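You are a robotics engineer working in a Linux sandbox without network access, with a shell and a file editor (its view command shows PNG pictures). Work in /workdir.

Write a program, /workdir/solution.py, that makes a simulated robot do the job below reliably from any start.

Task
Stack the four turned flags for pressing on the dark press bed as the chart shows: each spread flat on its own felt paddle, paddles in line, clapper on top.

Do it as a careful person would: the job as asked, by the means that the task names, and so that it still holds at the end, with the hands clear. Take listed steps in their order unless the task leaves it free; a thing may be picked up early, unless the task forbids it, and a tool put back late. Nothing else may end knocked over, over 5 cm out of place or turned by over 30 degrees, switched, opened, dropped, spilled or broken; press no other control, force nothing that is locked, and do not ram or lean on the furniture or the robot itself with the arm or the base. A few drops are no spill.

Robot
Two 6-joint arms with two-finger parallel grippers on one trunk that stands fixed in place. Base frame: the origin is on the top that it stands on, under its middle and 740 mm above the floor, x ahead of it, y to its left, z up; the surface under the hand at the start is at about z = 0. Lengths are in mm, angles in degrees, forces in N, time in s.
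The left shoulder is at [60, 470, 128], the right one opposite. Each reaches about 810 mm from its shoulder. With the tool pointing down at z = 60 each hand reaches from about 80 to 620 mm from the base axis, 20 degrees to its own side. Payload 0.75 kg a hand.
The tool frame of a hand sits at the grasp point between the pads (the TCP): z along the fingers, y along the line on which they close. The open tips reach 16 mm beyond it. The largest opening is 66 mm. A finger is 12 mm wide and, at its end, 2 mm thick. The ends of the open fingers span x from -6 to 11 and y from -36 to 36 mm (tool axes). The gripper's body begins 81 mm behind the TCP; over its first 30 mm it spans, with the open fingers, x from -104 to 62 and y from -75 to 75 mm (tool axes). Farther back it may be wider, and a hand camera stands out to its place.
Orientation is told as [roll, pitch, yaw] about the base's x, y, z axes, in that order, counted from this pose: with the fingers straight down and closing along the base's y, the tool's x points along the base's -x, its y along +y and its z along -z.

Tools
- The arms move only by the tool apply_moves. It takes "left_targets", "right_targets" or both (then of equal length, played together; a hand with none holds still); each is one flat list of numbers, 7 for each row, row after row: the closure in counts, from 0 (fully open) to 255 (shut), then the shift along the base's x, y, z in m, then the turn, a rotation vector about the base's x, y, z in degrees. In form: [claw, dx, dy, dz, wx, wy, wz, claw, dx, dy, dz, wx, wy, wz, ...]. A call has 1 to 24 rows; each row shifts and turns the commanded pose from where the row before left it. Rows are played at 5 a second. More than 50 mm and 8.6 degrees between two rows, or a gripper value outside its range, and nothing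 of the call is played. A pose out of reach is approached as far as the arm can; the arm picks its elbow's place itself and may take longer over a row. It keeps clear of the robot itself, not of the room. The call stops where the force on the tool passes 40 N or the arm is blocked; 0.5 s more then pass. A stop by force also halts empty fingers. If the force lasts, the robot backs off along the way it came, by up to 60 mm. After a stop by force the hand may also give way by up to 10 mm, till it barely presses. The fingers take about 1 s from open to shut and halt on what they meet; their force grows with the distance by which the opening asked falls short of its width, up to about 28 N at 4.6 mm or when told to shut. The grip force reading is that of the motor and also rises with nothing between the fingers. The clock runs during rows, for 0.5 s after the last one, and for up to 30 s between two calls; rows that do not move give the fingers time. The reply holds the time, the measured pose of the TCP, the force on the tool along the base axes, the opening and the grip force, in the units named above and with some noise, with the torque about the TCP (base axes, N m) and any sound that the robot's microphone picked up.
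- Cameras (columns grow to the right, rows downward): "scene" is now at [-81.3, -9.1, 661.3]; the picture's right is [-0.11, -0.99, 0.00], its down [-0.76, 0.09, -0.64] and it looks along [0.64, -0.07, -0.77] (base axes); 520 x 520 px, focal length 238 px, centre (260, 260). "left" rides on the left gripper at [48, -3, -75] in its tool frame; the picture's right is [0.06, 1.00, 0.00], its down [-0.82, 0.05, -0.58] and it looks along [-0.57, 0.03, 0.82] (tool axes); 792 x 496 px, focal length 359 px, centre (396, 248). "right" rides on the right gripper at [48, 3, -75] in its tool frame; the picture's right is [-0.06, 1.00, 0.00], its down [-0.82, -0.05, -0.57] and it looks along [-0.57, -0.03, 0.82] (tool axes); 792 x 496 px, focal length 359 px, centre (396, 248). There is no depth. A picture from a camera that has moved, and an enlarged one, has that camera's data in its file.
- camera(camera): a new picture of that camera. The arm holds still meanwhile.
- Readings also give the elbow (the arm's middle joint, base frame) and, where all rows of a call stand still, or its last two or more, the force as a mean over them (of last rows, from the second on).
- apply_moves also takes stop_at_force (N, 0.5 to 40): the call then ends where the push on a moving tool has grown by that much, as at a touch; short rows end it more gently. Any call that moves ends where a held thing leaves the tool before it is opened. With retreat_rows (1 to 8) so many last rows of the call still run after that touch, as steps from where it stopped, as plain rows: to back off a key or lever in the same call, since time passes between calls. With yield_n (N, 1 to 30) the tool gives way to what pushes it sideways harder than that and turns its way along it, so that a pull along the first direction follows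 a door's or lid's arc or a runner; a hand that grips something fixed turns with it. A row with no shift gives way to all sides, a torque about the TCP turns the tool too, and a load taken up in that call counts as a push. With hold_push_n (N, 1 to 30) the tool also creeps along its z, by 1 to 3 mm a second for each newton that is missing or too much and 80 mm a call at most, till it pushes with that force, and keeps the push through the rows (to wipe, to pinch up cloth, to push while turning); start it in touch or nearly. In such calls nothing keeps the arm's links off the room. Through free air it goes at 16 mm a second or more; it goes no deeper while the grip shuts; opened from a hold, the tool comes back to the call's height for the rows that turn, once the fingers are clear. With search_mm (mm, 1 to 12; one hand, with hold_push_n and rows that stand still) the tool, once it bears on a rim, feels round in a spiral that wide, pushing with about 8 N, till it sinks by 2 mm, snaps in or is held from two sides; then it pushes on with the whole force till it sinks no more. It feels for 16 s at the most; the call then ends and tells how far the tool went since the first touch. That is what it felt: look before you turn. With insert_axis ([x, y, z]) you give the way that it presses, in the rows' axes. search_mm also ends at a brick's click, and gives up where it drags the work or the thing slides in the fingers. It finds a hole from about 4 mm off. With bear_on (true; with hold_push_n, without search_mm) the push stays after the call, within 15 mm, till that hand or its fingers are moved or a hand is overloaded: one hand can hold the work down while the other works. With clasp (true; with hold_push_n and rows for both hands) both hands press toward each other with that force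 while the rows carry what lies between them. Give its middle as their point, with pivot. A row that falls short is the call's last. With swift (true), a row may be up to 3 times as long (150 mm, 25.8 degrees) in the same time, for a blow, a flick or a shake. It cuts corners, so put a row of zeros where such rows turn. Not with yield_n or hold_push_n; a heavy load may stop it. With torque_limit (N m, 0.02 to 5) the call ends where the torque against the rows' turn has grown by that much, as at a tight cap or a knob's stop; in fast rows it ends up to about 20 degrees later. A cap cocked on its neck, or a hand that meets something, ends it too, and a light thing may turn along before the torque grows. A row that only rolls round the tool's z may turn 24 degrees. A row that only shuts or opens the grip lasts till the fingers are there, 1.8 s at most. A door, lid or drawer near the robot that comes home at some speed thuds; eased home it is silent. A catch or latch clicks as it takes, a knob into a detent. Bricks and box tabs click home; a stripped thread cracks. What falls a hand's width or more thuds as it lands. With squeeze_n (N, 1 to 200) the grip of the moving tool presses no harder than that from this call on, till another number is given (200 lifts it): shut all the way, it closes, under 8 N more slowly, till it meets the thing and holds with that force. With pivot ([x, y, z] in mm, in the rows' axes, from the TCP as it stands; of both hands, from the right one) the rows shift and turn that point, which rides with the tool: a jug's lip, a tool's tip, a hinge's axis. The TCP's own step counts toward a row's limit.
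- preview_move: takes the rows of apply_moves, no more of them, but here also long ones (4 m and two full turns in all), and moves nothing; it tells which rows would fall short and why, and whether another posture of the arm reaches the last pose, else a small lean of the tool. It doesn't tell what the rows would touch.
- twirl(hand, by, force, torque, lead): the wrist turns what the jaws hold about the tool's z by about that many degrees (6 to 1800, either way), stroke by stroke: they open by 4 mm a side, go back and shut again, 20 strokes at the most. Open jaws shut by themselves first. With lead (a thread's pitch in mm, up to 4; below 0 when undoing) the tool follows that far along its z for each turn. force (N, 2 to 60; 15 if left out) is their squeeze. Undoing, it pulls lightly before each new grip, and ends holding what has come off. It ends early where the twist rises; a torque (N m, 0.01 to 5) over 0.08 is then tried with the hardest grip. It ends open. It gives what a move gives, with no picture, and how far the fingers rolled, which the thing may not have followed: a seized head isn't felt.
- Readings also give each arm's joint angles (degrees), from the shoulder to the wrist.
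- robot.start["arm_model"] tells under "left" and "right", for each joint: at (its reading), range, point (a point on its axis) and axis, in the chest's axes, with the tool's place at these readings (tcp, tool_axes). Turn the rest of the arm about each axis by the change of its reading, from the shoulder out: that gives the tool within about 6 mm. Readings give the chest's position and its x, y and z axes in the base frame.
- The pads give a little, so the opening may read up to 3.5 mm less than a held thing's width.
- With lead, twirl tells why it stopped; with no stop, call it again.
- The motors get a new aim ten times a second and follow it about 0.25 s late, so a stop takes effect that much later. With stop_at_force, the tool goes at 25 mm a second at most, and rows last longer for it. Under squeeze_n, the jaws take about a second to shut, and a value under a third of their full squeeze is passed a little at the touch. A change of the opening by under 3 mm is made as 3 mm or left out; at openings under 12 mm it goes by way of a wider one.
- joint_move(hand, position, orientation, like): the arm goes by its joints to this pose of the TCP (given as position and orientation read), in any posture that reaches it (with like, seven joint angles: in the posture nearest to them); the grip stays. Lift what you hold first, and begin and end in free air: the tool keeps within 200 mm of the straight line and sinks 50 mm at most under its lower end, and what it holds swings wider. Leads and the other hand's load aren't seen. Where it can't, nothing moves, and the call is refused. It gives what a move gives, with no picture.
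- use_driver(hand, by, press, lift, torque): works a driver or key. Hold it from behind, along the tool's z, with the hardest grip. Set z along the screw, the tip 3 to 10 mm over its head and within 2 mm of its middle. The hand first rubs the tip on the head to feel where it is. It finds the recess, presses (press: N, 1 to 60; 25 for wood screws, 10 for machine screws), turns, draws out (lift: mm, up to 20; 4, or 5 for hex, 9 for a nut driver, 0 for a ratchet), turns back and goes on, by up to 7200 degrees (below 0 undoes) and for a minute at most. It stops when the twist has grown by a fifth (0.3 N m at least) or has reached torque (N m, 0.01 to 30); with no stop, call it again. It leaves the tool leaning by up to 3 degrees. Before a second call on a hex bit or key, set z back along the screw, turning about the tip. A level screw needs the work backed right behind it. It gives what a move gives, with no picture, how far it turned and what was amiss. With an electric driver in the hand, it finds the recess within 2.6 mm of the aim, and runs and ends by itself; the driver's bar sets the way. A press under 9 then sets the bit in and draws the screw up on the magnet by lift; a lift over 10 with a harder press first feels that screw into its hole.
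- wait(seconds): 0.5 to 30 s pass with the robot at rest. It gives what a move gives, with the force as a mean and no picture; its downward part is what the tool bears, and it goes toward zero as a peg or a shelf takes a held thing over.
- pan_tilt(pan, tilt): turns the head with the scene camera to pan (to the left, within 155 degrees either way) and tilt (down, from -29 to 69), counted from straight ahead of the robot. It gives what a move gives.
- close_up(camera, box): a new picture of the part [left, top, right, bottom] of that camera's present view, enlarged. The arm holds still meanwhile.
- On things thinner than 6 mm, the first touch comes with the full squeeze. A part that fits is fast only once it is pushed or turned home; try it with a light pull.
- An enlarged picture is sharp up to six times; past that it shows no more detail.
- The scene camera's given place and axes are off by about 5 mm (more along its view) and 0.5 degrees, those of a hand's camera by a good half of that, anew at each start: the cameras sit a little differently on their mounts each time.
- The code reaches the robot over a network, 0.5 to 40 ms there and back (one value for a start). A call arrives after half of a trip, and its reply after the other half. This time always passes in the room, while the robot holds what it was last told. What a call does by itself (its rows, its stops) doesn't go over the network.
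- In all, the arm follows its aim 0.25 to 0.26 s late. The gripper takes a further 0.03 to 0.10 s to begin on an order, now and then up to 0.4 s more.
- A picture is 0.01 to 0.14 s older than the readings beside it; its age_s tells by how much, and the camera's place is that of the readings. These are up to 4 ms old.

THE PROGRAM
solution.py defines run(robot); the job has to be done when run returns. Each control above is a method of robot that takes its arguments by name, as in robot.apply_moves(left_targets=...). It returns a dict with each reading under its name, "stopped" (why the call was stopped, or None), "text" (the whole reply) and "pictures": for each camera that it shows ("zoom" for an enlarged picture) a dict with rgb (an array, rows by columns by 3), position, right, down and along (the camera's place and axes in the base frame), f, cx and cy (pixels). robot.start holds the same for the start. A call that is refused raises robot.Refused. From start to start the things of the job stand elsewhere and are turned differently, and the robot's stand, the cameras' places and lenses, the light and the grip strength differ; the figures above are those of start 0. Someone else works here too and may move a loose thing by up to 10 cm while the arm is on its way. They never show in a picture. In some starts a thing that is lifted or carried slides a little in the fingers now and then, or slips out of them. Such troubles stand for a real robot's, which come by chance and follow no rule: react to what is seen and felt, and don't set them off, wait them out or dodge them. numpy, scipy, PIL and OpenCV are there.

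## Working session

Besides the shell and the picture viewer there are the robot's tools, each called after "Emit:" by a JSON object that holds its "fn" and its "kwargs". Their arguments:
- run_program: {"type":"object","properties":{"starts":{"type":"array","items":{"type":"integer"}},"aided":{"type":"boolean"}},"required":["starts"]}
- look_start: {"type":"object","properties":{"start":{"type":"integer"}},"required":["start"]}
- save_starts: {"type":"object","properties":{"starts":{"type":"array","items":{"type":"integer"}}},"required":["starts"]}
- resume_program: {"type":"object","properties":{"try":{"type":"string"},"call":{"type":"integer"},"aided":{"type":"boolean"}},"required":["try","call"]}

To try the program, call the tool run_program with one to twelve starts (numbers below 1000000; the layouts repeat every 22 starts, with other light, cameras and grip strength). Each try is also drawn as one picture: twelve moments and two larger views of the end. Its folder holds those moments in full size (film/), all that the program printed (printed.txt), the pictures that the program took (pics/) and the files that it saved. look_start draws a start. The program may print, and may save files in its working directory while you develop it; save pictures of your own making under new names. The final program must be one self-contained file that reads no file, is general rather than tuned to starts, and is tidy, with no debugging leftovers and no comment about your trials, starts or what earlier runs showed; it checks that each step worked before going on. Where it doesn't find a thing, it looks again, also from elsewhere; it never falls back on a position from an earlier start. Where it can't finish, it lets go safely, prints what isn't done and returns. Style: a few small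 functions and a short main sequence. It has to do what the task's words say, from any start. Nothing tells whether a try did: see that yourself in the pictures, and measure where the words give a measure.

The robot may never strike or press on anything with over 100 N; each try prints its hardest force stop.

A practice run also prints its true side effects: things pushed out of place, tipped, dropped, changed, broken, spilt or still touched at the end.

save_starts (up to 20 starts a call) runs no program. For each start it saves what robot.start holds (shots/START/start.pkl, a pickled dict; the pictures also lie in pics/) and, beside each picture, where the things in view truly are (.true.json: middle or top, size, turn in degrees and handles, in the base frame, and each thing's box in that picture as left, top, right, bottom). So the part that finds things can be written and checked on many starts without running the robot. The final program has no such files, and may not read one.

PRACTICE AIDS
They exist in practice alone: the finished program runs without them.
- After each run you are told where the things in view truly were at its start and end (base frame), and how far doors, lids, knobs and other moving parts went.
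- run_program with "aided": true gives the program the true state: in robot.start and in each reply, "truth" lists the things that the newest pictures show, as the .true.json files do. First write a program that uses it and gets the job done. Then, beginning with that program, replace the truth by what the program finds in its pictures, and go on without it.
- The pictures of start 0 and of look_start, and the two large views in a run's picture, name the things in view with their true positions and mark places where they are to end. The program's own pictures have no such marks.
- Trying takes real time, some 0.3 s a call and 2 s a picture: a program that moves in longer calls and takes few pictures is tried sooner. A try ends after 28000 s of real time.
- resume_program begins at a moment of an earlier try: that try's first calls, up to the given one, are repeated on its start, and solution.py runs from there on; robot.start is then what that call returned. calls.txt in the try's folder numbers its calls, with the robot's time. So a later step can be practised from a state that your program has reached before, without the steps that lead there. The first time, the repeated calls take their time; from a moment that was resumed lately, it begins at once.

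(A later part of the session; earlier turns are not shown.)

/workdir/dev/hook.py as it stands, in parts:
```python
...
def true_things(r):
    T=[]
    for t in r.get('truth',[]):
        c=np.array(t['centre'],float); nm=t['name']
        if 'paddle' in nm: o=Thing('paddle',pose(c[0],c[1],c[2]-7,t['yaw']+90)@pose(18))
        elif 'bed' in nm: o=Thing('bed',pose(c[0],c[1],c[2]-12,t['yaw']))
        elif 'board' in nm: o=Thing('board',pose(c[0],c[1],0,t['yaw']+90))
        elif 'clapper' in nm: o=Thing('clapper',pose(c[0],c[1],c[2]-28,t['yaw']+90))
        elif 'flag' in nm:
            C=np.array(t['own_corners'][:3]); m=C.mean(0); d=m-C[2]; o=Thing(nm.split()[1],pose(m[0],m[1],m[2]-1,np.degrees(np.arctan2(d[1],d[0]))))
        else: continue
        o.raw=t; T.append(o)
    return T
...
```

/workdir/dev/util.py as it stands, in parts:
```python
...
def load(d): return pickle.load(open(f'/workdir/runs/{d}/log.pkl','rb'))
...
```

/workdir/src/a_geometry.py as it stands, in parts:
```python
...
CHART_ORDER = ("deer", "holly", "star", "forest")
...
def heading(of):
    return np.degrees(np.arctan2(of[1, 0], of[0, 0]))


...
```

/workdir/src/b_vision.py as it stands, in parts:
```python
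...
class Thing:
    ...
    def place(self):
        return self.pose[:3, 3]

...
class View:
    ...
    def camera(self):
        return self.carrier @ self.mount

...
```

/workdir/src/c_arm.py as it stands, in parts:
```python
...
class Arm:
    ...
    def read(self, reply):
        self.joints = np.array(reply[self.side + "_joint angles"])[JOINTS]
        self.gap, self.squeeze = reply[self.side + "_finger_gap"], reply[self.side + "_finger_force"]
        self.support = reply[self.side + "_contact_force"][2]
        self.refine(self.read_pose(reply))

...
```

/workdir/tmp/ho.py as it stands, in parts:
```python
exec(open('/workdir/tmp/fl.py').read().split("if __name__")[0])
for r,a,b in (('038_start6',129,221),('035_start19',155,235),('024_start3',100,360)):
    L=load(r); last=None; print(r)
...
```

View /workdir/runs/043_start6/film.png

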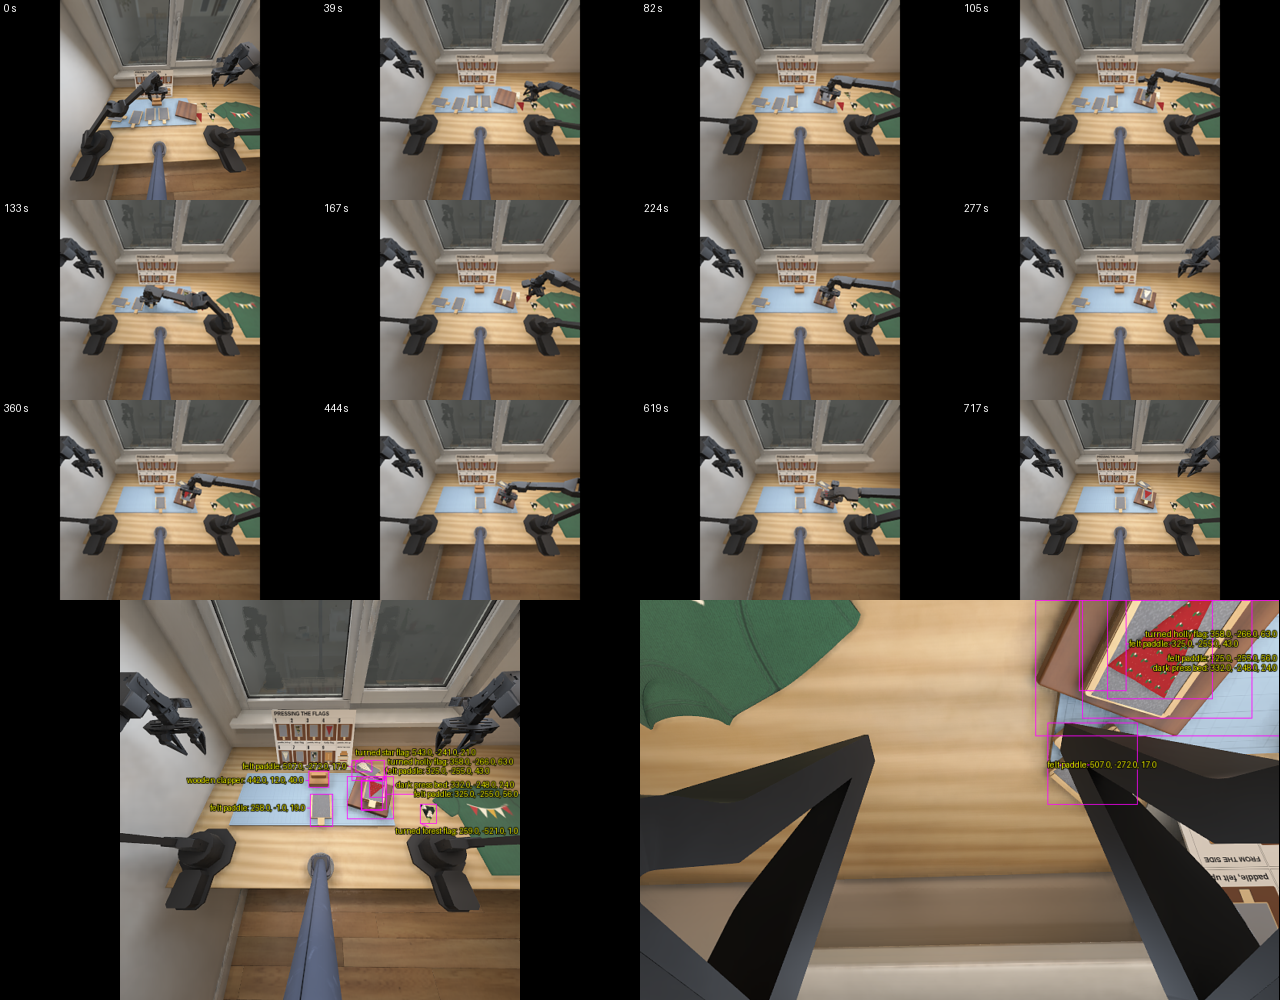

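```bash
cd /workdir && cat tmp/ch.py | head -30; grep -v "step" runs/038_start6/dev.txt | awk '$1>=195 && $1<=236' | cut -c1-170
```

```text
# changes of the true poses of paddles/flags over a run
import sys,pickle
exec(open('/workdir/src/a_geometry.py').read()); exec(open('/workdir/src/b_vision.py').read())
s=open('/workdir/dev/hook.py').read(); exec(s[:s.index('class Log')])
for run in sys.argv[1:]:
    L=pickle.load(open(f'/workdir/runs/{run}/log.pkl','rb')); seen=[]; print('==',run)
    for i,(n,k,r) in enumerate(L):
        if not r.get('pictures'): continue
        new=[]
        for t in true_things(r):
            if t.kind in('board',): continue
            if not any(o.kind==t.kind and norm(o.place-t.place)<5 for o in seen):
                seen.append(t)
                if i>8 and t.place[2]<100+0*i and (n!='camera' or 1): new.append('%s(%.0f %.0f %.0f|%.0f t%s)'%(t.kind[:3],*t.place,heading(t.pose),t.raw.get('tilt',t.raw.get('lies_open'))))
        if len(new)>1 or new and i>140: print(i,*new)
195 t259     move r (304 -232 175|68 t0.2) n1 [ 1.   1.1 -1.2 -0.2 -0.1 -0.2] F [-5. -4. -2.]
196 t259   look r [-1.2 -3.  -1.2  0.  -0.   0.1] 354/386 star 58/60 (293 -230 158|-22 t0.2) err[-8 3 16|9] T 0.54
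196 t259   grip change [0. 0. 0. 0. 0. 0.] gap 2.3
196 t259 VAR 1 star
197 t262     move r (372 -259 111|68 t0.2) n1 [ 1.3  0.1  0.3 -0.  -0.2 -0.2] F [-7. -3. -1.]
198 t263     move r (366 -257 102|68 t0.2) n1 [-0.3 -0.5 -1.1 -0.   0.   0.2] F [2. 1. 4.]
204 t268     press (366 -256 92|68 t0.4) gap 2.3 F [-0.2, -1.3, 4.0]
205 t270     press (367 -256 92|68 t0.3) gap 32.0 F [3.6, 2.3, 9.9]
206 t272     move r (366 -256 152|68 t0.3) n1 [-0.2  0.4 -0.2  0.1 -0.1 -0. ] F [ 0.  0. -6.]
208 t273   look r [-1.4 -0.2 -0.2 -0.1 -0.   0. ] 502/533 star 56/66 (359 -253 73|-16 t0.0) err[7 -2 -3|4] T 1.0
208 t273   RES star [[48, -32, 13], [37, 40, 19], [-53, 0, 13]] 1.0 56/66
208 t273   seated True [2.7 0.6 0.  0.  0.  6.4]
208 t273 DONE star 6
208 t273 move_rigid left paddle (293 404 12|79 t0.0) grip (-82 0 19|0 t0.0) to (282 0 12|-0 t0.0)
209 t277     move r (340 -450 290|0 t0.0) n1 [ 1.1 -0.6 -3.4  0.   0.6 -0. ] F [ 2.  0. -4.]
210 t280     move l (278 323 106|79 t0.0) n1 [-1.9 -0.2 -3.6  0.3  0.7  0.2] F [0. 0. 4.]
211 t280   look l [ 1.2 -2.7  0.5 -0.2 -0.  -0.1] 220/246 paddle 171/180 (292 404 12|79 t0.8) err[6 5 -0|-1] T0 
212 t282     move l (276 324 56|79 t0.0) n1 [-1.3  1.1 -2.8  0.1  0.1  0.1] F [1. 0. 4.]
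213 t282   look l [ 0.1  0.4  0.1 -0.  -0.  -0. ] 212/238 paddle 157/170 (292 405 12|79 t0.9) err[5 5 -0|-1] T0 
215 t284     move l (276 324 31|79 t0.0) n1 [-0.1  0.4 -0.3  0.2  0.2  0.1] F [ 1. -1.  5.]
216 t285   hold gap 29.2
217 t286     move l (276 324 59|79 t0.2) n1 [ 1.2 -0.9  2.6 -0.3 -0.3  0. ] F [-0.  0. -6.]
218 t286   look l [ 0.2  0.4  0.3  0.  -0.   0. ] 199/225 paddle 26/26 (290 405 39|79 t0.7) err[5 5 1|-1] T0 
218 t286   grip change [ 0.7 -0.1  0.1 -0.   0.6 -0.2] gap 29.2
219 t291     move l (200 -0 59|-0 t0.6) n1 [ 0.2 -0.8  1.4 -0.7 -0.4 -0.5] F [-4. 12. -2.]
220 t291   look l [-1.3  0.2 -0.1  0.1 -0.   0. ] 245/271 paddle 26/26 (282 2 38|0 t0.9) err[7 -0 0|-1] T1 
220 t291   grip change [-0.1 -0.  -0.  -0.  -0.1 -0. ] gap 29.2
221 t292     move l (200 -0 45|-0 t0.5) n1 [ 0.5  0.6  0.5  0.1 -0.1 -0.1] F [ 2. -2.  3.]
222 t292   look l [-0.   0.2 -0.2  0.1 -0.   0.1] 228/254 paddle 26/26 (282 -0 25|0 t0.1) err[6 -1 0|-1] T1 
222 t292   grip change [-0.  0.  0.  0. -0.  0.] gap 29.2
223 t293     move l (200 -0 40|-0 t0.5) n1 [ 0.5 -0.3  0.3  0.1 -0.  -0.2] F [ 0. -2.  2.]
228 t298     press (200 -1 29|-0 t0.4) gap 29.2 F [1.1, -2.7, 3.8]
230 t300     move l (200 -0 88|-0 t0.5) n1 [ 0.8 -1.1  5.1 -0.7 -0.2  0. ] F [ 1.  1. -5.]
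232 t301   look l [ 0.1  1.7  0.   0.1 -0.1  0.2] 359/389 paddle 156/175 (282 0 11|-0 t0.2) err[6 1 -1|-0] T0 
232 t301 move_rigid right paddle (281 0 12|-0 t0.0) grip (-82 0 19|0 t0.0) to (344 -248 75|-22 t0.0)
233 t306     move l (340 450 290|0 t0.0) n1 [ 0.7  1.8 -7.9  0.5  0.6  0. ] F [-7. -0. -7.]
234 t310     move r (199 0 120|-0 t0.0) n1 [-0.6  0.2  1.3  0.2 -0.1  0. ] F [ -3. -11.  -3.]
235 t310     move r (199 0 106|-0 t0.0) n1 [-0.2  0.2 -0.9  0.1 -0.2  0.2] F [2. 1. 4.]
236 t310   look r [-0.5 -0.1  0.1 -0.1  0.3  0.2] 399/435 paddle 161/180 (282 0 12|-0 t0.4) err[6 1 -0|-0] T0 
```

```bash
cd /workdir && python3 - <<'EOF'
import sys,pickle,numpy as np
exec(open('/workdir/src/a_geometry.py').read()); exec(open('/workdir/src/b_vision.py').read())
s=open('/workdir/dev/hook.py').read(); exec(s[:s.index('class Log')])
for run,a,b in (('038_start6',205,237),('024_start3',180,215),('035_start19',225,256)):
    L=pickle.load(open(f'/workdir/runs/{run}/log.pkl','rb')); print('==',run); t=0
    for i,(n,k,r) in enumerate(L[:b]):
        t=r.get('time_s',t)
        if i<a: continue
        if r.get('sound'): print(i,t,'SOUND',r['sound'])
        if r.get('pictures'):
            print(i,t,k.get('camera'),*['%s(%.0f %.0f %.0f|%.0f)'%(x.kind[:3],*x.place,heading(x.pose)) for x in true_things(r) if x.kind in ('paddle','holly','star','deer') and (x.place[2]>30 or x.place[0]>450)])
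EOF
```

```text
== 038_start6
208 273.0 right pad(342 -252 36|-22) pad(342 -252 49|-22) pad(342 -250 62|-22) dee(354 -255 48|-27) hol(360 -257 61|-25) sta(352 -251 76|-19)
211 280.3 left pad(342 -252 36|-22) pad(342 -252 49|-22) pad(342 -250 62|-22) dee(354 -255 48|-27) hol(360 -257 61|-25) sta(352 -251 76|-19)
213 281.6 left pad(342 -252 36|-22) pad(342 -252 49|-22) pad(342 -250 62|-22) dee(354 -255 48|-27) hol(360 -257 61|-25) sta(352 -251 76|-19)
218 285.9 left pad(341 -252 36|-22) pad(308 -253 49|-34) pad(519 -259 10|45) pad(285 401 38|80) dee(352 -256 48|-27) hol(319 -259 61|-44) sta(536 -245 21|40)
220 290.9 left pad(341 -252 36|-22) pad(308 -253 49|-34) pad(519 -259 10|45) pad(275 2 38|1) dee(352 -256 48|-27) hol(319 -259 61|-44) sta(536 -245 21|40)
222 292.1 left pad(341 -252 36|-22) pad(308 -253 49|-34) pad(519 -259 10|45) dee(352 -256 48|-27) hol(319 -259 61|-44) sta(536 -245 21|40)
232 301.1 left pad(341 -252 36|-22) pad(308 -253 49|-34) pad(519 -259 10|45) dee(352 -256 48|-27) hol(319 -259 61|-44) sta(536 -245 21|40)
236 310.3 right pad(341 -252 36|-22) pad(308 -253 49|-34) pad(519 -259 10|45) dee(352 -256 48|-27) hol(319 -259 61|-44) sta(536 -245 21|40)
== 024_start3
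190 248.7 right pad(326 -246 36|14) pad(328 -247 49|13) pad(326 -246 62|14) dee(343 -242 48|12) hol(348 -243 61|12) sta(392 -399 129|7)
192 251.1 right pad(326 -246 36|14) pad(328 -247 49|13) pad(326 -246 62|14) dee(343 -242 48|12) hol(348 -243 61|12) sta(324 -261 127|19)
199 261.0 right pad(326 -246 36|14) pad(327 -247 49|14) pad(327 -246 62|14) dee(343 -242 48|12) hol(348 -243 60|12) sta(343 -244 75|18)
202 270.4 left pad(326 -246 36|14) pad(327 -247 49|14) pad(327 -246 62|14) dee(343 -242 48|12) hol(348 -243 60|12) sta(343 -244 75|18)
204 271.5 left pad(326 -246 36|14) pad(327 -247 49|14) pad(327 -246 62|14) dee(343 -242 48|12) hol(348 -243 60|12) sta(343 -244 75|18)
212 283.1 scene pad(326 -246 36|14) pad(297 -241 49|23) pad(475 -269 28|-33) dee(341 -242 48|13) hol(350 -247 57|-32) sta(524 -284 11|-29)
213 283.1 scene pad(326 -246 36|14) pad(297 -241 49|23) pad(475 -269 28|-33) dee(341 -242 48|13) hol(350 -247 57|-32) sta(524 -284 11|-29)
214 283.1 scene pad(326 -246 36|14) pad(297 -241 49|23) pad(475 -269 28|-33) dee(341 -242 48|13) hol(350 -247 57|-32) sta(524 -284 11|-29)
== 035_start19
230 290.1 right pad(332 -201 36|33) pad(285 -190 49|62) pad(332 -201 62|31) dee(344 -196 48|34) hol(317 -186 60|38)
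233 294.2 right pad(332 -201 36|33) pad(285 -190 49|62) pad(332 -201 62|31) dee(344 -196 48|34) hol(317 -186 60|38)
235 295.4 right pad(332 -201 36|33) pad(285 -190 49|62) pad(332 -201 62|31) dee(344 -196 48|34) hol(317 -186 60|38)
244 307.3 right pad(332 -201 36|33) pad(285 -190 49|62) pad(332 -201 62|31) dee(344 -196 48|34) hol(317 -186 60|38) sta(396 -349 120|10)
246 309.6 right pad(332 -201 36|33) pad(285 -190 49|62) pad(332 -201 62|31) dee(344 -196 48|34) hol(317 -186 60|38) sta(333 -211 122|43)
253 318.0 right pad(332 -201 36|33) pad(285 -190 49|62) pad(332 -201 62|31) dee(344 -196 48|34) hol(317 -186 60|38) sta(350 -190 77|30)
255 324.2 left pad(332 -201 36|33) pad(285 -190 49|62) pad(332 -201 62|31) dee(344 -196 48|34) hol(317 -186 60|38) sta(350 -190 77|30)
```

```bash
cd /workdir && python3 - <<'EOF'
import sys,pickle,numpy as np
exec(open('/workdir/src/a_geometry.py').read()); exec(open('/workdir/src/b_vision.py').read())
s=open('/workdir/dev/hook.py').read(); exec(s[:s.index('class Log')])
for run,a,b in (('035_start19',175,231),):
    L=pickle.load(open(f'/workdir/runs/{run}/log.pkl','rb')); print('==',run); t=0
    for i,(n,k,r) in enumerate(L[:b]):
        t=r.get('time_s',t)
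        if i<a: continue
        if r.get('pictures'):
            print(i,t,k.get('camera'),*['%s(%.0f %.0f %.0f|%.0f)'%(x.kind[:3],*x.place,heading(x.pose)) for x in true_things(r) if x.kind in ('paddle','holly','star','deer') and (x.place[2]>30 or x.place[0]>450)])
EOF
grep -v "step" runs/035_start19/dev.txt | awk '$1>=196 && $1<=230' | cut -c1-140; echo; grep -v "step" runs/024_start3/dev.txt | awk '$1>=199 && $1<=214' | cut -c1-140
```

```text
== 035_start19
175 235.4 left pad(336 -201 36|33) pad(335 -203 49|33) dee(350 -194 48|35) hol(345 -198 61|36)
177 236.7 left pad(336 -201 36|33) pad(335 -203 49|33) dee(350 -194 48|35) hol(345 -198 61|36)
182 241.3 left pad(336 -201 36|33) pad(335 -203 49|33) pad(298 268 55|0) dee(350 -194 48|35) hol(345 -198 61|36)
184 244.8 left pad(336 -201 36|33) pad(335 -203 49|33) pad(283 -1 49|0) dee(350 -194 48|35) hol(345 -198 61|36)
189 248.6 left pad(336 -201 36|33) pad(335 -203 49|33) dee(350 -194 48|35) hol(345 -198 61|36)
202 259.4 left pad(336 -201 36|33) pad(335 -203 49|33) dee(350 -194 48|35) hol(345 -198 61|36)
205 268.0 right pad(336 -201 36|33) pad(335 -203 49|33) dee(350 -194 48|35) hol(345 -198 61|36)
207 269.2 right pad(336 -201 36|33) pad(335 -203 49|33) dee(350 -194 48|35) hol(345 -198 61|36)
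212 274.2 right pad(336 -201 36|33) pad(335 -203 49|33) pad(279 -2 72|0) dee(350 -194 48|35) hol(345 -198 61|36)
214 277.2 right pad(336 -201 36|33) pad(335 -203 49|33) pad(333 -206 87|34) dee(350 -194 48|35) hol(345 -198 61|36)
218 279.8 right pad(336 -201 36|33) pad(335 -203 49|33) pad(333 -206 75|33) dee(350 -194 48|35) hol(348 -196 61|36)
230 290.1 right pad(332 -201 36|33) pad(285 -190 49|62) pad(332 -201 62|31) dee(344 -196 48|34) hol(317 -186 60|38)
198 t256     press (198 0 30|-0 t2.0) gap 29.1 F [0.0, -0.2, 1.1]
200 t258     move l (196 0 90|-0 t1.9) n1 [-2.  -0.8  0.1 -1.   0.   0.2] F [ 0. -0. -5.]
202 t259   look l [ 0.8  0.4 -0.7 -0.1  0.1 -0. ] 332/371 paddle 155/174 (281 -0 12|-0 t0.4) err[1 1 -0|-0] T0 
202 t259 move_rigid right paddle (281 -0 12|-0 t0.0) grip (-82 0 19|0 t0.0) to (335 -203 62|33 t0.0)
203 t264     move l (340 450 290|0 t0.0) n1 [ 2.1 -0.3 -7.9  0.4  0.7  0.3] F [-7. -0. -6.]
204 t268     move r (199 -0 106|-0 t0.0) n1 [-0.5  0.6  1.1  0.  -0.6  0.5] F [ -2. -11.  -2.]
205 t268   look r [-1.9  2.1  0.4 -0.1 -0.2  0. ] 370/401 paddle 161/180 (281 -0 12|-0 t0.3) err[1 1 0|-0] T0 
206 t269     move r (199 0 56|-0 t0.0) n1 [ 0.5  0.1  0.1  0.1  0.1 -0.1] F [1. 1. 3.]
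207 t269   look r [-0.   0.4  0.7 -0.  -0.   0.1] 235/253 paddle 148/167 (281 -0 12|-0 t0.7) err[1 1 0|-0] T0 
209 t272     move r (199 0 31|-0 t0.0) n1 [-0.6  0.6 -0.3  0.1  0.3 -0.2] F [0. 2. 8.]
210 t273   hold gap 29.1
211 t274     move r (200 0 101|-0 t0.3) n1 [ 0.5  0.8  8.7  0.9 -0.5  0.1] F [-0.  0. -6.]
212 t274   look r [-0.5  0.8 -0.4  0.1  0.   0. ] 212/225 paddle 26/26 (282 -1 74|-0 t0.8) err[3 1 2|-0] T1 
212 t274   grip change [-0.8  0.1 -0.6  0.   0.6  0.1] gap 29.1
213 t277     move r (266 -248 100|33 t0.6) n1 [-0.5 -1.3 -5.3 -0.6 -0.1 -0. ] F [ 4.  7. -1.]
214 t277   look r [-1.4 -2.6 -0.9  0.  -0.   0.1] 242/263 paddle 26/26 (335 -203 87|33 t0.6) err[2 3 0|-1] T1 
214 t277   grip change [-0.  0. -0.  0. -0.  0.] gap 29.1
217 t280     move r (266 -248 94|33 t0.6) n3 [ 0.2  0.1  0.8  0.1 -0.2  0.1] F [2. 2. 1.]
218 t280   look r [-0.7 -1.1 -0.1  0.2 -0.1 -0. ] 230/248 paddle 26/26 (334 -204 75|33 t0.2) err[1 2 -0|0] T1 
218 t280   grip change [ 0. -0. -0. -0.  0. -0.] gap 29.1
219 t281     move r (266 -248 89|33 t0.6) n1 [ 0.2  0.5 -0.8 -0.2  0.   0.1] F [1. 2. 3.]
226 t287     press (265 -248 77|33 t0.6) gap 29.1 F [-1.3, -1.9, 3.6]
228 t289     move r (266 -248 137|33 t0.6) n1 [ 1.1 -1.3 -3.8 -0.3 -0.1 -0.4] F [ 0.  1. -5.]
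230 t290   look r [-0.5 -0.9 -0.2 -0.  -0.   0.1] 385/444 paddle 141/175 (333 -200 62|31 t1.0) err[0 1 0|0] T1 
230 t290   seated True [ 0.4  3.8  0.   0.   0.  -1.8]
230 t290 DONE paddle 5
230 t290 move_flag right star (388 -344 0|0 t0.0) grip (10 0 16|90 t0.0) to (344 -193 73|31 t0.0)

199 t261   look r [-0.5 -3.6 -0.6  0.1  0.  -0.1] 412/499 star 60/68 (347 -247 73|17 t0.0) err[4 -4 -2|-1] T 1.0
199 t261   RES star [[46, -37, 15], [47, 37, 13], [-47, -6, 13]] 1.0 60/68
199 t261   seated True [-2.3 -0.5  0.   0.   0.   3. ]
199 t261 DONE star 6
199 t261 move_rigid left paddle (253 419 12|95 t0.0) grip (-82 0 19|0 t0.0) to (282 0 12|-0 t0.0)
200 t266     move r (340 -450 290|0 t0.0) n1 [ 0.1 -0.1  0.6  0.1  0.2 -0.1] F [ 1.  0. -5.]
201 t270     move l (259 338 106|95 t0.0) n1 [-0.7 -1.1 -5.4  0.3  0.   0.1] F [1. 0. 4.]
202 t270   look l [ 2.3  1.4 -0.8 -0.1 -0.2 -0.1] 154/231 paddle 175/179 (251 420 12|94 t0.8) err[6 2 0|-1] T0 
203 t272     move l (257 338 56|94 t0.0) n1 [-0.2 -0.9 -2.6  0.1  0.1 -0.1] F [-0. -0.  4.]
204 t272   look l [-0.3  1.  -0.3 -0.1 -0.1  0.1] 144/221 paddle 149/163 (251 420 13|94 t0.9) err[6 2 1|-1] T0 
206 t274     move l (257 339 31|94 t0.0) n1 [-0.1  0.7 -1.4 -0.1 -0.  -0.1] F [1. 0. 5.]
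207 t275   xx take_hold the fingers didn't get hold of the paddle
207 t275   xx move_rigid the fingers didn't get hold of the paddle
207 t275   xx add_layer the fingers didn't get hold of the paddle
209 t278     move l (258 338 92|94 t0.2) n1 [ 0.4 -0.2  1.2  0.2  0.3 -0.1] F [ 2. -0. -6.]
211 t283     move l (340 450 290|0 t0.0) n1 [ 1.3  1.2  1.1 -0.6  0.6  0. ] F [-6. -0. -7.]
214 t283 survey stack 0 boa(351 52 -0|-1 t0.0) bed(319 -248 12|13 t0.0) pad(254 419 12|96 t0.0) pad(499 -282 12|-38 t12.9) cla(460 115 12|17
214 t283   xx add_layer no hand can take the paddle
```

```bash
cd /workdir && python3 - <<'EOF'
import sys,pickle,numpy as np
for run,calls,side in (('024_start3',range(205,210),'left'),('038_start6',range(214,218),'left'),('035_start19',range(219,229),'right')):
    L=pickle.load(open(f'/workdir/runs/{run}/log.pkl','rb')); print('==',run)
    for i in calls:
        n,k,r=L[i]
        if 'time_s' in r: print(i,r['time_s'],{a:(b if not isinstance(b,list) else len(b)) for a,b in k.items()},r[side+'_position'],r[side+'_finger_gap'],r[side+'_finger_force'],r[side+'_contact_force'],[l for l in r['text'].split('\n') if 'sound' in l.lower() or 'heard' in l.lower()])
EOF
```

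```text
== 024_start3
205 272.7 {'left_targets': 7} [251.1, 336.5, 65.7] 54.0 0.1 [0.1, 0.5, 4.3] []
206 273.8 {'left_targets': 21} [251.8, 335.0, 40.7] 54.0 0.1 [0.7, 0.3, 5.0] []
207 275.1 {'left_targets': 7} [251.4, 334.7, 40.3] 0.0 16.0 [-0.2, -0.5, 7.9] []
208 276.3 {'left_targets': 7} [252.9, 334.8, 40.3] 29.6 0.0 [1.8, -0.5, 8.2] []
209 277.8 {'left_targets': 35} [251.3, 334.4, 99.1] 30.0 0.0 [1.8, -0.3, -6.4] []
== 038_start6
214 282.8 {'left_targets': 7, 'squeeze_n': 200} [272.8, 319.7, 57.4] 54.0 0.1 [1.7, -0.3, 4.1] []
215 283.9 {'left_targets': 21} [271.6, 320.2, 30.8] 54.0 0.0 [1.4, -0.7, 4.7] []
216 285.0 {'left_targets': 7, 'squeeze_n': 200} [271.6, 320.4, 30.0] 29.2 33.1 [2.5, 0.0, 10.1] []
217 285.9 {'left_targets': 14} [270.3, 321.4, 55.6] 29.2 33.2 [-0.5, 0.1, -6.5] []
== 035_start19
219 280.8 {'right_targets': 7} [273.8, -253.8, 89.2] 29.1 31.2 [0.9, 1.6, 3.2] []
220 281.7 {'right_targets': 14} [274.0, -253.4, 84.2] 29.1 31.1 [-0.1, 0.8, 2.6] []
221 282.4 {'right_targets': 7} [273.5, -254.2, 82.0] 29.1 31.0 [-0.2, 0.5, 3.8] []
222 283.1 {'right_targets': 7} [274.1, -253.1, 80.7] 29.1 31.1 [0.0, -2.3, 4.9] []
223 284.0 {'right_targets': 7} [274.7, -252.4, 78.3] 30.1 30.2 [-0.8, -2.6, 3.3] []
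224 284.7 {'right_targets': 7} [273.6, -252.7, 77.2] 29.1 31.3 [-0.2, -0.8, 3.8] []
225 285.4 {'right_targets': 7} [273.3, -252.7, 76.4] 29.1 31.0 [-0.2, -0.2, 10.4] []
226 286.7 {'right_targets': 28, 'hold_push_n': 2, 'insert_axis': 3} [273.2, -252.7, 76.2] 29.1 30.7 [-1.3, -1.9, 3.6] []
227 287.6 {'right_targets': 7, 'squeeze_n': 200} [273.4, -253.1, 76.3] 49.9 0.1 [-0.8, -3.2, 3.5] []
228 289.2 {'right_targets': 35} [273.4, -252.3, 140.0] 50.1 0.1 [0.3, 0.9, -4.8] []
```

```bash
cd /workdir && cat > solution.py <<'EOF'
def run(robot):
    last = None
    for k in range(30):
        t = robot.wait(seconds=0.5)["time_s"]
        r = robot.camera(camera="scene")
        now = [[round(v) for v in x["centre"]] for x in r["truth"] if "paddle" in x["name"]]
        if now != last:
            print(t, now)
        last = now
    print(t)
EOF
```

```text
(no output)
```

Emit:
{"fn": "resume_program", "kwargs": {"try": "038_start6", "call": 213, "aided": true}}

```text
start 6: the program ran to its end; ended at 313 s after 60 calls; force stops 0; side effects: none; picture: runs/044_start6/film.png
truly, at the start (base frame, mm): felt paddle middle [276.0, -53.0, 19.0], turned -90.0 degrees; felt paddle middle [277.0, 77.0, 19.0], turned -90.0 degrees; felt paddle middle [251.0, 212.0, 19.0], turned -99.0 degrees; felt paddle middle [283.0, 382.0, 19.0], turned -10.0 degrees; turned deer flag middle [394.0, -505.0, 1.0], its own corners [[420.0, -543.0, 1.0], [420.0, -467.0, 1.0], [320.0, -505.0, 1.0], [320.0, -505.0, 1.0]], 100% lying open; turned holly flag middle [267.0, -396.0, 1.0], its own corners [[291.0, -435.0, 1.0], [294.0, -360.0, 1.0], [194.0, -393.0, 0.0], [194.0, -393.0, 0.0]], 100% lying open; turned star flag middle [395.0, -394.0, 1.0], its own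 corners [[422.0, -432.0, 1.0], [421.0, -356.0, 1.0], [322.0, -394.0, 0.0], [322.0, -394.0, 0.0]], 100% lying open; turned forest flag middle [259.0, -521.0, 1.0], its own corners [[272.0, -564.0, 1.0], [296.0, -493.0, 1.0], [189.0, -499.0, 0.0], [189.0, -499.0, 0.0]], 100% lying open; wooden clapper middle [441.0, 12.0, 40.0], turned 0.0 degrees; dark press bed middle [321.0, -282.0, 24.0], turned 159.0 degrees; blue project board middle [337.0, 42.0, 6.0], turned -90.0 degrees; pressing chart middle [624.0, 35.0, 133.0], turned -91.0 degrees
truly, at the end (base frame, mm): felt paddle middle [325.0, -245.0, 43.0], turned -112.0 degrees; felt paddle middle [325.0, -245.0, 56.0], turned -112.0 degrees; felt paddle middle [325.0, -243.0, 69.0], turned -112.0 degrees; felt paddle middle [283.0, 382.0, 19.0], turned -10.0 degrees; turned star flag middle [358.0, -255.0, 77.0], its own corners [[374.0, -297.0, 75.0], [391.0, -227.0, 81.0], [292.0, -230.0, 75.0], [292.0, -230.0, 75.0]], 100% lying open; turned forest flag middle [259.0, -521.0, 1.0], its own corners [[272.0, -564.0, 1.0], [296.0, -493.0, 1.0], [189.0, -499.0, 0.0], [189.0, -499.0, 0.0]], 100% lying open; wooden clapper middle [441.0, 12.0, 40.0], turned 0.0 degrees; dark press bed middle [332.0, -248.0, 24.0], turned 158.0 degrees; blue project board middle [337.0, 42.0, 6.0], turned -90.0 degrees; pressing chart middle [624.0, 35.0, 133.0], turned -91.0 degrees
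282.6 [[325, -245, 43], [325, -245, 56], [325, -243, 69], [283, 382, 19]]
312.6
```

```bash
cd /workdir && python3 - <<'EOF'
import pickle
L=pickle.load(open('runs/038_start6/log.pkl','rb'))
calls=[(n,k) for n,k,r in L[214:219]]
open('solution.py','w').write('CALLS=%r\n'%calls+'''
def run(robot):
    for n, k in CALLS:
        a = getattr(robot, n)(**k)
        r = robot.camera(camera="scene")
        print(n, a.get("time_s"), a.get("left_finger_gap"), [[round(v) for v in x["centre"]] for x in r["truth"] if "paddle" in x["name"]])
''')
EOF
```

```text
(no output)
```

Emit:
{"fn": "resume_program", "kwargs": {"try": "038_start6", "call": 213, "aided": true}}

```text
start 6: the program ran to its end; ended at 286 s after 10 calls; force stops 0; side effects: press plate is still touched; picture: runs/045_start6/film.png
truly, at the start (base frame, mm): felt paddle middle [276.0, -53.0, 19.0], turned -90.0 degrees; felt paddle middle [277.0, 77.0, 19.0], turned -90.0 degrees; felt paddle middle [251.0, 212.0, 19.0], turned -99.0 degrees; felt paddle middle [283.0, 382.0, 19.0], turned -10.0 degrees; turned deer flag middle [394.0, -505.0, 1.0], its own corners [[420.0, -543.0, 1.0], [420.0, -467.0, 1.0], [320.0, -505.0, 1.0], [320.0, -505.0, 1.0]], 100% lying open; turned holly flag middle [267.0, -396.0, 1.0], its own corners [[291.0, -435.0, 1.0], [294.0, -360.0, 1.0], [194.0, -393.0, 0.0], [194.0, -393.0, 0.0]], 100% lying open; turned star flag middle [395.0, -394.0, 1.0], its own corners [[422.0, -432.0, 1.0], [421.0, -356.0, 1.0], [322.0, -394.0, 0.0], [322.0, -394.0, 0.0]], 100% lying open; turned forest flag middle [259.0, -521.0, 1.0], its own corners [[272.0, -564.0, 1.0], [296.0, -493.0, 1.0], [189.0, -499.0, 0.0], [189.0, -499.0, 0.0]], 100% lying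 open; wooden clapper middle [441.0, 12.0, 40.0], turned 0.0 degrees; dark press bed middle [321.0, -282.0, 24.0], turned 159.0 degrees; blue project board middle [337.0, 42.0, 6.0], turned -90.0 degrees; pressing chart middle [624.0, 35.0, 133.0], turned -91.0 degrees
truly, at the end (base frame, mm): felt paddle middle [324.0, -245.0, 43.0], turned -112.0 degrees; felt paddle middle [292.0, -244.0, 56.0], turned -122.0 degrees; felt paddle middle [511.0, -270.0, 17.0], turned -37.0 degrees; felt paddle middle [282.0, 383.0, 45.0], turned -10.0 degrees; turned deer flag middle [359.0, -259.0, 49.0], its own corners [[365.0, -304.0, 49.0], [398.0, -237.0, 49.0], [294.0, -226.0, 48.0], [294.0, -226.0, 48.0]], 100% lying open; turned holly flag middle [329.0, -263.0, 62.0], its own corners [[326.0, -309.0, 62.0], [372.0, -249.0, 62.0], [273.0, -218.0, 62.0], [273.0, -218.0, 62.0]], 100% lying open; turned star flag middle [547.0, -236.0, 21.0], its own corners [[591.0, -243.0, 15.0], [540.0, -193.0, 25.0], [494.0, -283.0, 25.0], [494.0, -283.0, 25.0]], 100% lying open; turned forest flag middle [259.0, -521.0, 1.0], its own corners [[272.0, -564.0, 1.0], [296.0, -493.0, 1.0], [189.0, -499.0, 0.0], [189.0, -499.0, 0.0]], 100% lying open; wooden clapper middle [441.0, 12.0, 40.0], turned 0.0 degrees; dark press bed middle [332.0, -248.0, 24.0], turned 158.0 degrees; blue project board middle [337.0, 42.0, 6.0], turned -90.0 degrees
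apply_moves 282.5 54.0 [[325, -245, 43], [325, -245, 56], [325, -243, 69], [283, 382, 19]]
apply_moves 283.7 54.0 [[325, -245, 43], [325, -245, 56], [325, -243, 69], [283, 382, 19]]
apply_moves 284.8 29.2 [[325, -245, 43], [293, -244, 56], [497, -261, 30], [283, 382, 19]]
apply_moves 285.7 29.2 [[324, -245, 43], [292, -244, 56], [511, -270, 17], [281, 384, 44]]
camera None None [[324, -245, 43], [292, -244, 56], [511, -270, 17], [282, 383, 45]]
```

```bash
cd /workdir && python3 - <<'EOF'
import pickle
L=pickle.load(open('runs/038_start6/log.pkl','rb'))
calls=[(n,k) for n,k,r in L[214:216]]
open('solution.py','w').write('CALLS=%r\n'%calls+'''
def run(robot):
    last = None
    def look(what, a):
        nonlocal last
        r = robot.camera(camera="scene")
        now = [[round(v) for v in x["centre"]] for x in r["truth"] if "paddle" in x["name"]][:3]
        print(what, a["left_finger_gap"], a["left_finger_force"], now if now != last else "", end=" | ")
        last = now
    for n, k in CALLS:
        getattr(robot, n)(**k)
    for claw, squeeze in [(255, 6)] * 3 + [(255, 12)] * 3 + [(255, 20)] * 3 + [(165, 200)] * 3 + [(255, 200)] * 3:
        look((claw, squeeze), robot.apply_moves(left_targets=[claw] + [0] * 6, squeeze_n=squeeze))
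        robot.apply_moves(left_targets=[46] + [0] * 6, squeeze_n=200)
''')
EOF
```

```text
(no output)
```

Emit:
{"fn": "resume_program", "kwargs": {"try": "038_start6", "call": 213, "aided": true}}

```text
start 6: the program ran to its end; ended at 330 s after 47 calls; force stops 0; side effects: none; picture: runs/046_start6/film.png
truly, at the start (base frame, mm): felt paddle middle [276.0, -53.0, 19.0], turned -90.0 degrees; felt paddle middle [277.0, 77.0, 19.0], turned -90.0 degrees; felt paddle middle [251.0, 212.0, 19.0], turned -99.0 degrees; felt paddle middle [283.0, 382.0, 19.0], turned -10.0 degrees; turned deer flag middle [394.0, -505.0, 1.0], its own corners [[420.0, -543.0, 1.0], [420.0, -467.0, 1.0], [320.0, -505.0, 1.0], [320.0, -505.0, 1.0]], 100% lying open; turned holly flag middle [267.0, -396.0, 1.0], its own corners [[291.0, -435.0, 1.0], [294.0, -360.0, 1.0], [194.0, -393.0, 0.0], [194.0, -393.0, 0.0]], 100% lying open; turned star flag middle [395.0, -394.0, 1.0], its own corners [[422.0, -432.0, 1.0], [421.0, -356.0, 1.0], [322.0, -394.0, 0.0], [322.0, -394.0, 0.0]], 100% lying open; turned forest flag middle [259.0, -521.0, 1.0], its own corners [[272.0, -564.0, 1.0], [296.0, -493.0, 1.0], [189.0, -499.0, 0.0], [189.0, -499.0, 0.0]], 100% lying open; wooden clapper middle [441.0, 12.0, 40.0], turned 0.0 degrees; dark press bed middle [321.0, -282.0, 24.0], turned 159.0 degrees; blue project board middle [337.0, 42.0, 6.0], turned -90.0 degrees; pressing chart middle [624.0, 35.0, 133.0], turned -91.0 degrees
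truly, at the end (base frame, mm): felt paddle middle [324.0, -245.0, 43.0], turned -112.0 degrees; felt paddle middle [303.0, -226.0, 56.0], turned -103.0 degrees; felt paddle middle [455.0, -349.0, 29.0], turned -162.0 degrees; felt paddle middle [283.0, 383.0, 19.0], turned -11.0 degrees; turned deer flag middle [359.0, -257.0, 49.0], its own corners [[366.0, -302.0, 49.0], [399.0, -235.0, 49.0], [294.0, -225.0, 48.0], [294.0, -225.0, 48.0]], 100% lying open; turned holly flag middle [339.0, -225.0, 63.0], its own corners [[359.0, -265.0, 62.0], [369.0, -191.0, 64.0], [267.0, -214.0, 62.0], [267.0, -214.0, 62.0]], 100% lying open; turned star flag middle [495.0, -401.0, 23.0], its own corners [[467.0, -436.0, 24.0], [535.0, -415.0, 14.0], [479.0, -331.0, 31.0], [479.0, -331.0, 31.0]], 100% lying open; turned forest flag middle [259.0, -521.0, 1.0], its own corners [[272.0, -564.0, 1.0], [296.0, -493.0, 1.0], [189.0, -499.0, 0.0], [189.0, -499.0, 0.0]], 100% lying open; wooden clapper middle [441.0, 12.0, 40.0], turned 0.0 degrees; dark press bed middle [332.0, -249.0, 24.0], turned 158.0 degrees; blue project board middle [337.0, 42.0, 6.0], turned -90.0 degrees
(255, 6) 29.7 6.6 [[324, -245, 43], [303, -226, 56], [455, -349, 29]] | (255, 6) 29.7 7.0  | (255, 6) 29.7 7.1  | (255, 12) 29.5 9.9  | (255, 12) 29.5 9.5  | (255, 12) 29.5 9.7  | (255, 20) 29.3 18.8  | (255, 20) 29.3 18.9  | (255, 20) 29.3 19.4  | (165, 200) 29.2 32.3  | (165, 200) 29.2 32.7  | (165, 200) 29.2 32.3  | (255, 200) 29.2 32.8  | (255, 200) 29.2 32.9  | (255, 200) 29.2 33.1  |
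```

```bash
cd /workdir && cat > tmp/hl.py <<'EOF'
import sys,pickle,glob,numpy as np,re
exec(open('/workdir/src/a_geometry.py').read()); exec(open('/workdir/src/b_vision.py').read())
s=open('/workdir/dev/hook.py').read(); exec(s[:s.index('class Log')])
for d in sorted(glob.glob('/workdir/runs/0[234]*')):
    try: L=pickle.load(open(d+'/log.pkl','rb'))
    except Exception: continue
    if L[0][2]['time_s']>1: continue
    res={}
    for i,(n,k,r) in enumerate(L):
        if not r.get('pictures'): continue
        T=true_things(r); P=[t for t in T if t.kind=='paddle' and t.place[2]>30 and t.place[2]<100]
        for t in T:
            if t.kind in CHART_ORDER and 40<t.place[2]<95:
                C=np.array(t.raw['own_corners'][:3]); ln=norm((C[0]+C[1])/2-C[2])
                under=[p for p in P if norm((p.place-t.place)[:2])<45 and 5<t.place[2]-p.place[2]<20]
                over=[p for p in P if norm((p.place-t.place)[:2])<60 and -1<p.place[2]-t.place[2]<45]
                if under and not over and t.raw['lies_open']>0.9 and 'b' not in res.get(t.kind,{}): res.setdefault(t.kind,{})['a']=(ln,t.raw['size'][2] if 'size' in t.raw else 0)
                elif over and min(p.place[2] for p in over)-t.place[2]<4: res.setdefault(t.kind,{})['b']=ln
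    if 'b' in res.get('holly',{}): print(d[14:].replace('_start',':'),*['%s %.0f h%.0f>%.0f'%(k[0],*v.get('a',(0,0)),v.get('b',0)) for k,v in res.items()],end=' | ')
EOF
python3 tmp/hl.py; python3 - <<'EOF'
import pickle
L=pickle.load(open('/workdir/runs/038_start6/log.pkl','rb'))
print([t for t in L[208][2]['truth'] if 'holly' in t['name']])
EOF
```

```text
021:9 d 98 h0>98 h 94 h0>98 s 98 h0>99 f 97 h0>0 | 022:5 d 94 h0>98 h 95 h0>97 s 94 h0>97 | 024:2 d 85 h0>98 h 86 h0>97 s 89 h0>0 | 024:3 d 85 h0>98 h 87 h0>98 s 94 h0>0 | 024:5 d 96 h0>99 h 96 h0>100 s 88 h0>97 f 97 h0>0 | 032:18 d 86 h0>93 h 85 h0>92 | 032:2 d 94 h0>99 h 92 h0>98 s 98 h0>0 | 032:3 d 92 h0>99 h 86 h0>97 s 0 h0>88 f 98 h0>0 | 032:4 d 94 h0>100 h 97 h0>99 s 87 h0>97 f 99 h0>0 | 032:7 d 84 h0>98 h 0 h0>99 s 100 h0>99 f 98 h0>0 | 034:0 d 85 h0>91 h 95 h0>99 s 92 h0>98 f 98 h0>0 | 034:1 d 86 h0>98 h 95 h0>99 s 87 h0>0 | 034:18 d 93 h0>99 h 90 h0>100 s 94 h0>99 f 99 h0>0 | 034:2 d 87 h0>98 h 94 h0>98 s 90 h0>97 f 94 h0>0 | 035:1 d 85 h0>88 h 92 h0>100 s 52 h0>59 f 98 h0>0 | 035:14 d 93 h0>99 h 89 h0>98 s 93 h0>97 f 98 h0>0 | 035:16 d 93 h0>99 h 88 h0>93 s 93 h0>98 f 97 h0>0 | 035:19 d 93 h0>98 h 85 h0>98 s 88 h0>97 f 98 h0>0 | 037:10 d 0 h0>75 h 94 h0>100 s 86 h0>89 f 87 h0>0 | 037:11 d 0 h0>96 h 93 h0>99 s 88 h0>97 f 98 h0>0 | 037:13 d 90 h0>98 h 0 h0>98 s 93 h0>98 f 99 h0>0 | 037:17 d 84 h0>96 h 0 h0>98 s 86 h0>97 f 93 h0>0 | 037:5 d 88 h0>99 h 88 h0>93 s 53 h0>60 f 93 h0>0 | 037:8 d 93 h0>98 h 93 h0>99 s 92 h0>98 f 99 h0>0 | 038:10 d 97 h0>99 h 98 h0>100 s 88 h0>98 f 98 h0>0 | 038:12 d 85 h0>89 h 98 h0>99 s 97 h0>98 f 82 h0>0 | 038:15 d 96 h0>98 h 98 h0>99 s 88 h0>96 f 99 h0>0 | 038:17 d 96 h0>98 h 97 h0>99 s 84 h0>94 f 98 h0>0 | 038:6 d 95 h0>101 h 90 h0>98 s 96 h0>0 | 038:9 d 89 h0>97 h 0 h0>98 s 97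 h0>100 f 97 h0>0 | 041:17 d 94 h0>97 h 0 h0>99 s 94 h0>98 f 99 h0>0 | 041:19 d 93 h0>99 h 97 h0>99 s 88 h0>94 f 93 h0>0 | 041:3 d 94 h0>100 h 87 h0>100 s 94 h0>97 f 98 h0>0 | 041:6 d 97 h0>99 h 94 h0>98 s 94 h0>98 f 99 h0>0 | [{'name': 'turned holly flag', 'centre': [366.0, -260.0, 62.0], 'corners': [[301.0, -230.0, 62.0], [375.0, -305.0, 62.0], [405.0, -237.0, 62.0], [301.0, -230.0, 62.0]], 'top_z': 62.0, 'own_corners': [[375.0, -305.0, 62.0], [405.0, -237.0, 62.0], [301.0, -230.0, 62.0], [301.0, -230.0, 62.0]], 'lies_open': 1.0}]
```

```bash
cd /workdir && python3 - <<'EOF'
import pickle
L=pickle.load(open('runs/038_start6/log.pkl','rb'))
calls=[(n,k) for n,k,r in L[214:216]]
open('solution.py','w').write('CALLS=%r\n'%calls+'''
def run(robot):
    last = None
    def look(what, a):
        nonlocal last
        r = robot.camera(camera="scene")
        now = [[round(v) for v in x["centre"]] for x in r["truth"] if "paddle" in x["name"]][:3]
        print(what, a["time_s"], a["left_finger_gap"], a["left_contact_force"][2], now if now != last else "", end=" | ")
        last = now
    for i in range(2):
        look("right air", robot.apply_moves(right_targets=[255] + [0] * 6))
        robot.apply_moves(right_targets=[0] + [0] * 6)
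    for i in range(2):
        look("left air", robot.apply_moves(left_targets=[255] + [0] * 6))
        robot.apply_moves(left_targets=[0] + [0] * 6)
    for n, k in CALLS:
        look("down", getattr(robot, n)(**k))
    look("board", robot.apply_moves(left_targets=[46, 0, 0, 0, 0, 0, 0] * 10, hold_push_n=4, insert_axis=[0, 0, -1]))
    look("up", robot.apply_moves(left_targets=[46, 0, 0, 0.004, 0, 0, 0]))
    for claw in (100, 120, 135, 150, 255):
        look(claw, robot.apply_moves(left_targets=[claw] + [0] * 6))
''')
EOF
```

```text
(no output)
```

Emit:
{"fn": "resume_program", "kwargs": {"try": "038_start6", "call": 213, "aided": true}}

```text
start 6: the program ran to its end; ended at 303 s after 30 calls; force stops 0; side effects: press plate is still touched; picture: runs/047_start6/film.png
truly, at the start (base frame, mm): felt paddle middle [276.0, -53.0, 19.0], turned -90.0 degrees; felt paddle middle [277.0, 77.0, 19.0], turned -90.0 degrees; felt paddle middle [251.0, 212.0, 19.0], turned -99.0 degrees; felt paddle middle [283.0, 382.0, 19.0], turned -10.0 degrees; turned deer flag middle [394.0, -505.0, 1.0], its own corners [[420.0, -543.0, 1.0], [420.0, -467.0, 1.0], [320.0, -505.0, 1.0], [320.0, -505.0, 1.0]], 100% lying open; turned holly flag middle [267.0, -396.0, 1.0], its own corners [[291.0, -435.0, 1.0], [294.0, -360.0, 1.0], [194.0, -393.0, 0.0], [194.0, -393.0, 0.0]], 100% lying open; turned star flag middle [395.0, -394.0, 1.0], its own corners [[422.0, -432.0, 1.0], [421.0, -356.0, 1.0], [322.0, -394.0, 0.0], [322.0, -394.0, 0.0]], 100% lying open; turned forest flag middle [259.0, -521.0, 1.0], its own corners [[272.0, -564.0, 1.0], [296.0, -493.0, 1.0], [189.0, -499.0, 0.0], [189.0, -499.0, 0.0]], 100% lying open; wooden clapper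 middle [441.0, 12.0, 40.0], turned 0.0 degrees; dark press bed middle [321.0, -282.0, 24.0], turned 159.0 degrees; blue project board middle [337.0, 42.0, 6.0], turned -90.0 degrees; pressing chart middle [624.0, 35.0, 133.0], turned -91.0 degrees
truly, at the end (base frame, mm): felt paddle middle [325.0, -245.0, 43.0], turned -112.0 degrees; felt paddle middle [298.0, -222.0, 56.0], turned -104.0 degrees; felt paddle middle [452.0, -343.0, 29.0], turned -166.0 degrees; felt paddle middle [282.0, 383.0, 19.0], turned -11.0 degrees; turned deer flag middle [359.0, -257.0, 49.0], its own corners [[366.0, -302.0, 50.0], [399.0, -235.0, 49.0], [294.0, -225.0, 48.0], [294.0, -225.0, 48.0]], 100% lying open; turned holly flag middle [337.0, -223.0, 63.0], its own corners [[357.0, -264.0, 62.0], [367.0, -190.0, 65.0], [265.0, -212.0, 61.0], [265.0, -212.0, 61.0]], 100% lying open; turned star flag middle [489.0, -395.0, 23.0], its own corners [[470.0, -436.0, 21.0], [532.0, -398.0, 17.0], [456.0, -332.0, 36.0], [456.0, -332.0, 36.0]], 100% lying open; turned forest flag middle [259.0, -521.0, 1.0], its own corners [[272.0, -564.0, 1.0], [296.0, -493.0, 1.0], [189.0, -499.0, 0.0], [189.0, -499.0, 0.0]], 100% lying open; wooden clapper middle [441.0, 12.0, 40.0], turned 0.0 degrees; dark press bed middle [332.0, -249.0, 24.0], turned 158.0 degrees; blue project board middle [337.0, 42.0, 6.0], turned -90.0 degrees
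right air 283.1 66.1 4.6 [[325, -245, 43], [325, -245, 56], [325, -243, 69]] | right air 286.2 66.1 3.6  | left air 289.2 0.0 3.7  | left air 292.3 0.0 1.9  | down 295.0 53.6 2.2  | down 296.1 53.6 4.5  | board 298.6 53.8 6.5 [[325, -245, 43], [298, -222, 56], [452, -343, 29]] | up 299.4 54.2 1.7  | 100 300.3 40.0 -1.2  | 120 301.1 34.9 0.0  | 135 301.8 31.1 0.5  | 150 302.6 29.5 -0.1  | 255 303.3 29.2 1.1  |
```

```bash
cd /workdir && pip list 2>/dev/null | wc -l; cat > solution.py <<'EOF'
import numpy as np
def run(robot):
    rng = np.random.default_rng(1)
    def state():
        r = robot.camera(camera="right")
        P = sorted([x for x in r["truth"] if "paddle" in x["name"] and x["centre"][2] > 35], key=lambda x: x["centre"][2])
        return np.array([[*x["centre"], x["yaw"]] for x in P])
    last = state()
    print(last.tolist())
    a = robot.apply_moves(right_targets=[255, 0, 0, -0.002, 0, 0, 0] * 2)
    for k in range(60):
        rows = []
        for c in range(4):
            d = rng.normal(0, 1, 6) * (0.0006, 0.0006, 0, 0.3, 0.3, 0.3)
            up = np.array([0, 0, 0.008, 0, 0, 0])
            rows += [[255, *(up)], [255, *d], [255, *(-up * 0.6)], [255, *(-up * 0.4)], [255, *(0 * d)], [255, *(-d)]]
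        a = robot.apply_moves(right_targets=np.ravel(rows).tolist())
        now = state()
        if k % 15 == 0:
            print(k, a["right_position"], a["right_contact_force"], (now[2] - now[1]).tolist())
        if a["stopped"] or now.shape != last.shape or abs(now - last)[:2].max() > 5:
            print("EVENT", k, a["stopped"], last.tolist(), now.tolist())
            return
        last = now
    print("none")
EOF
```

```text
0
```

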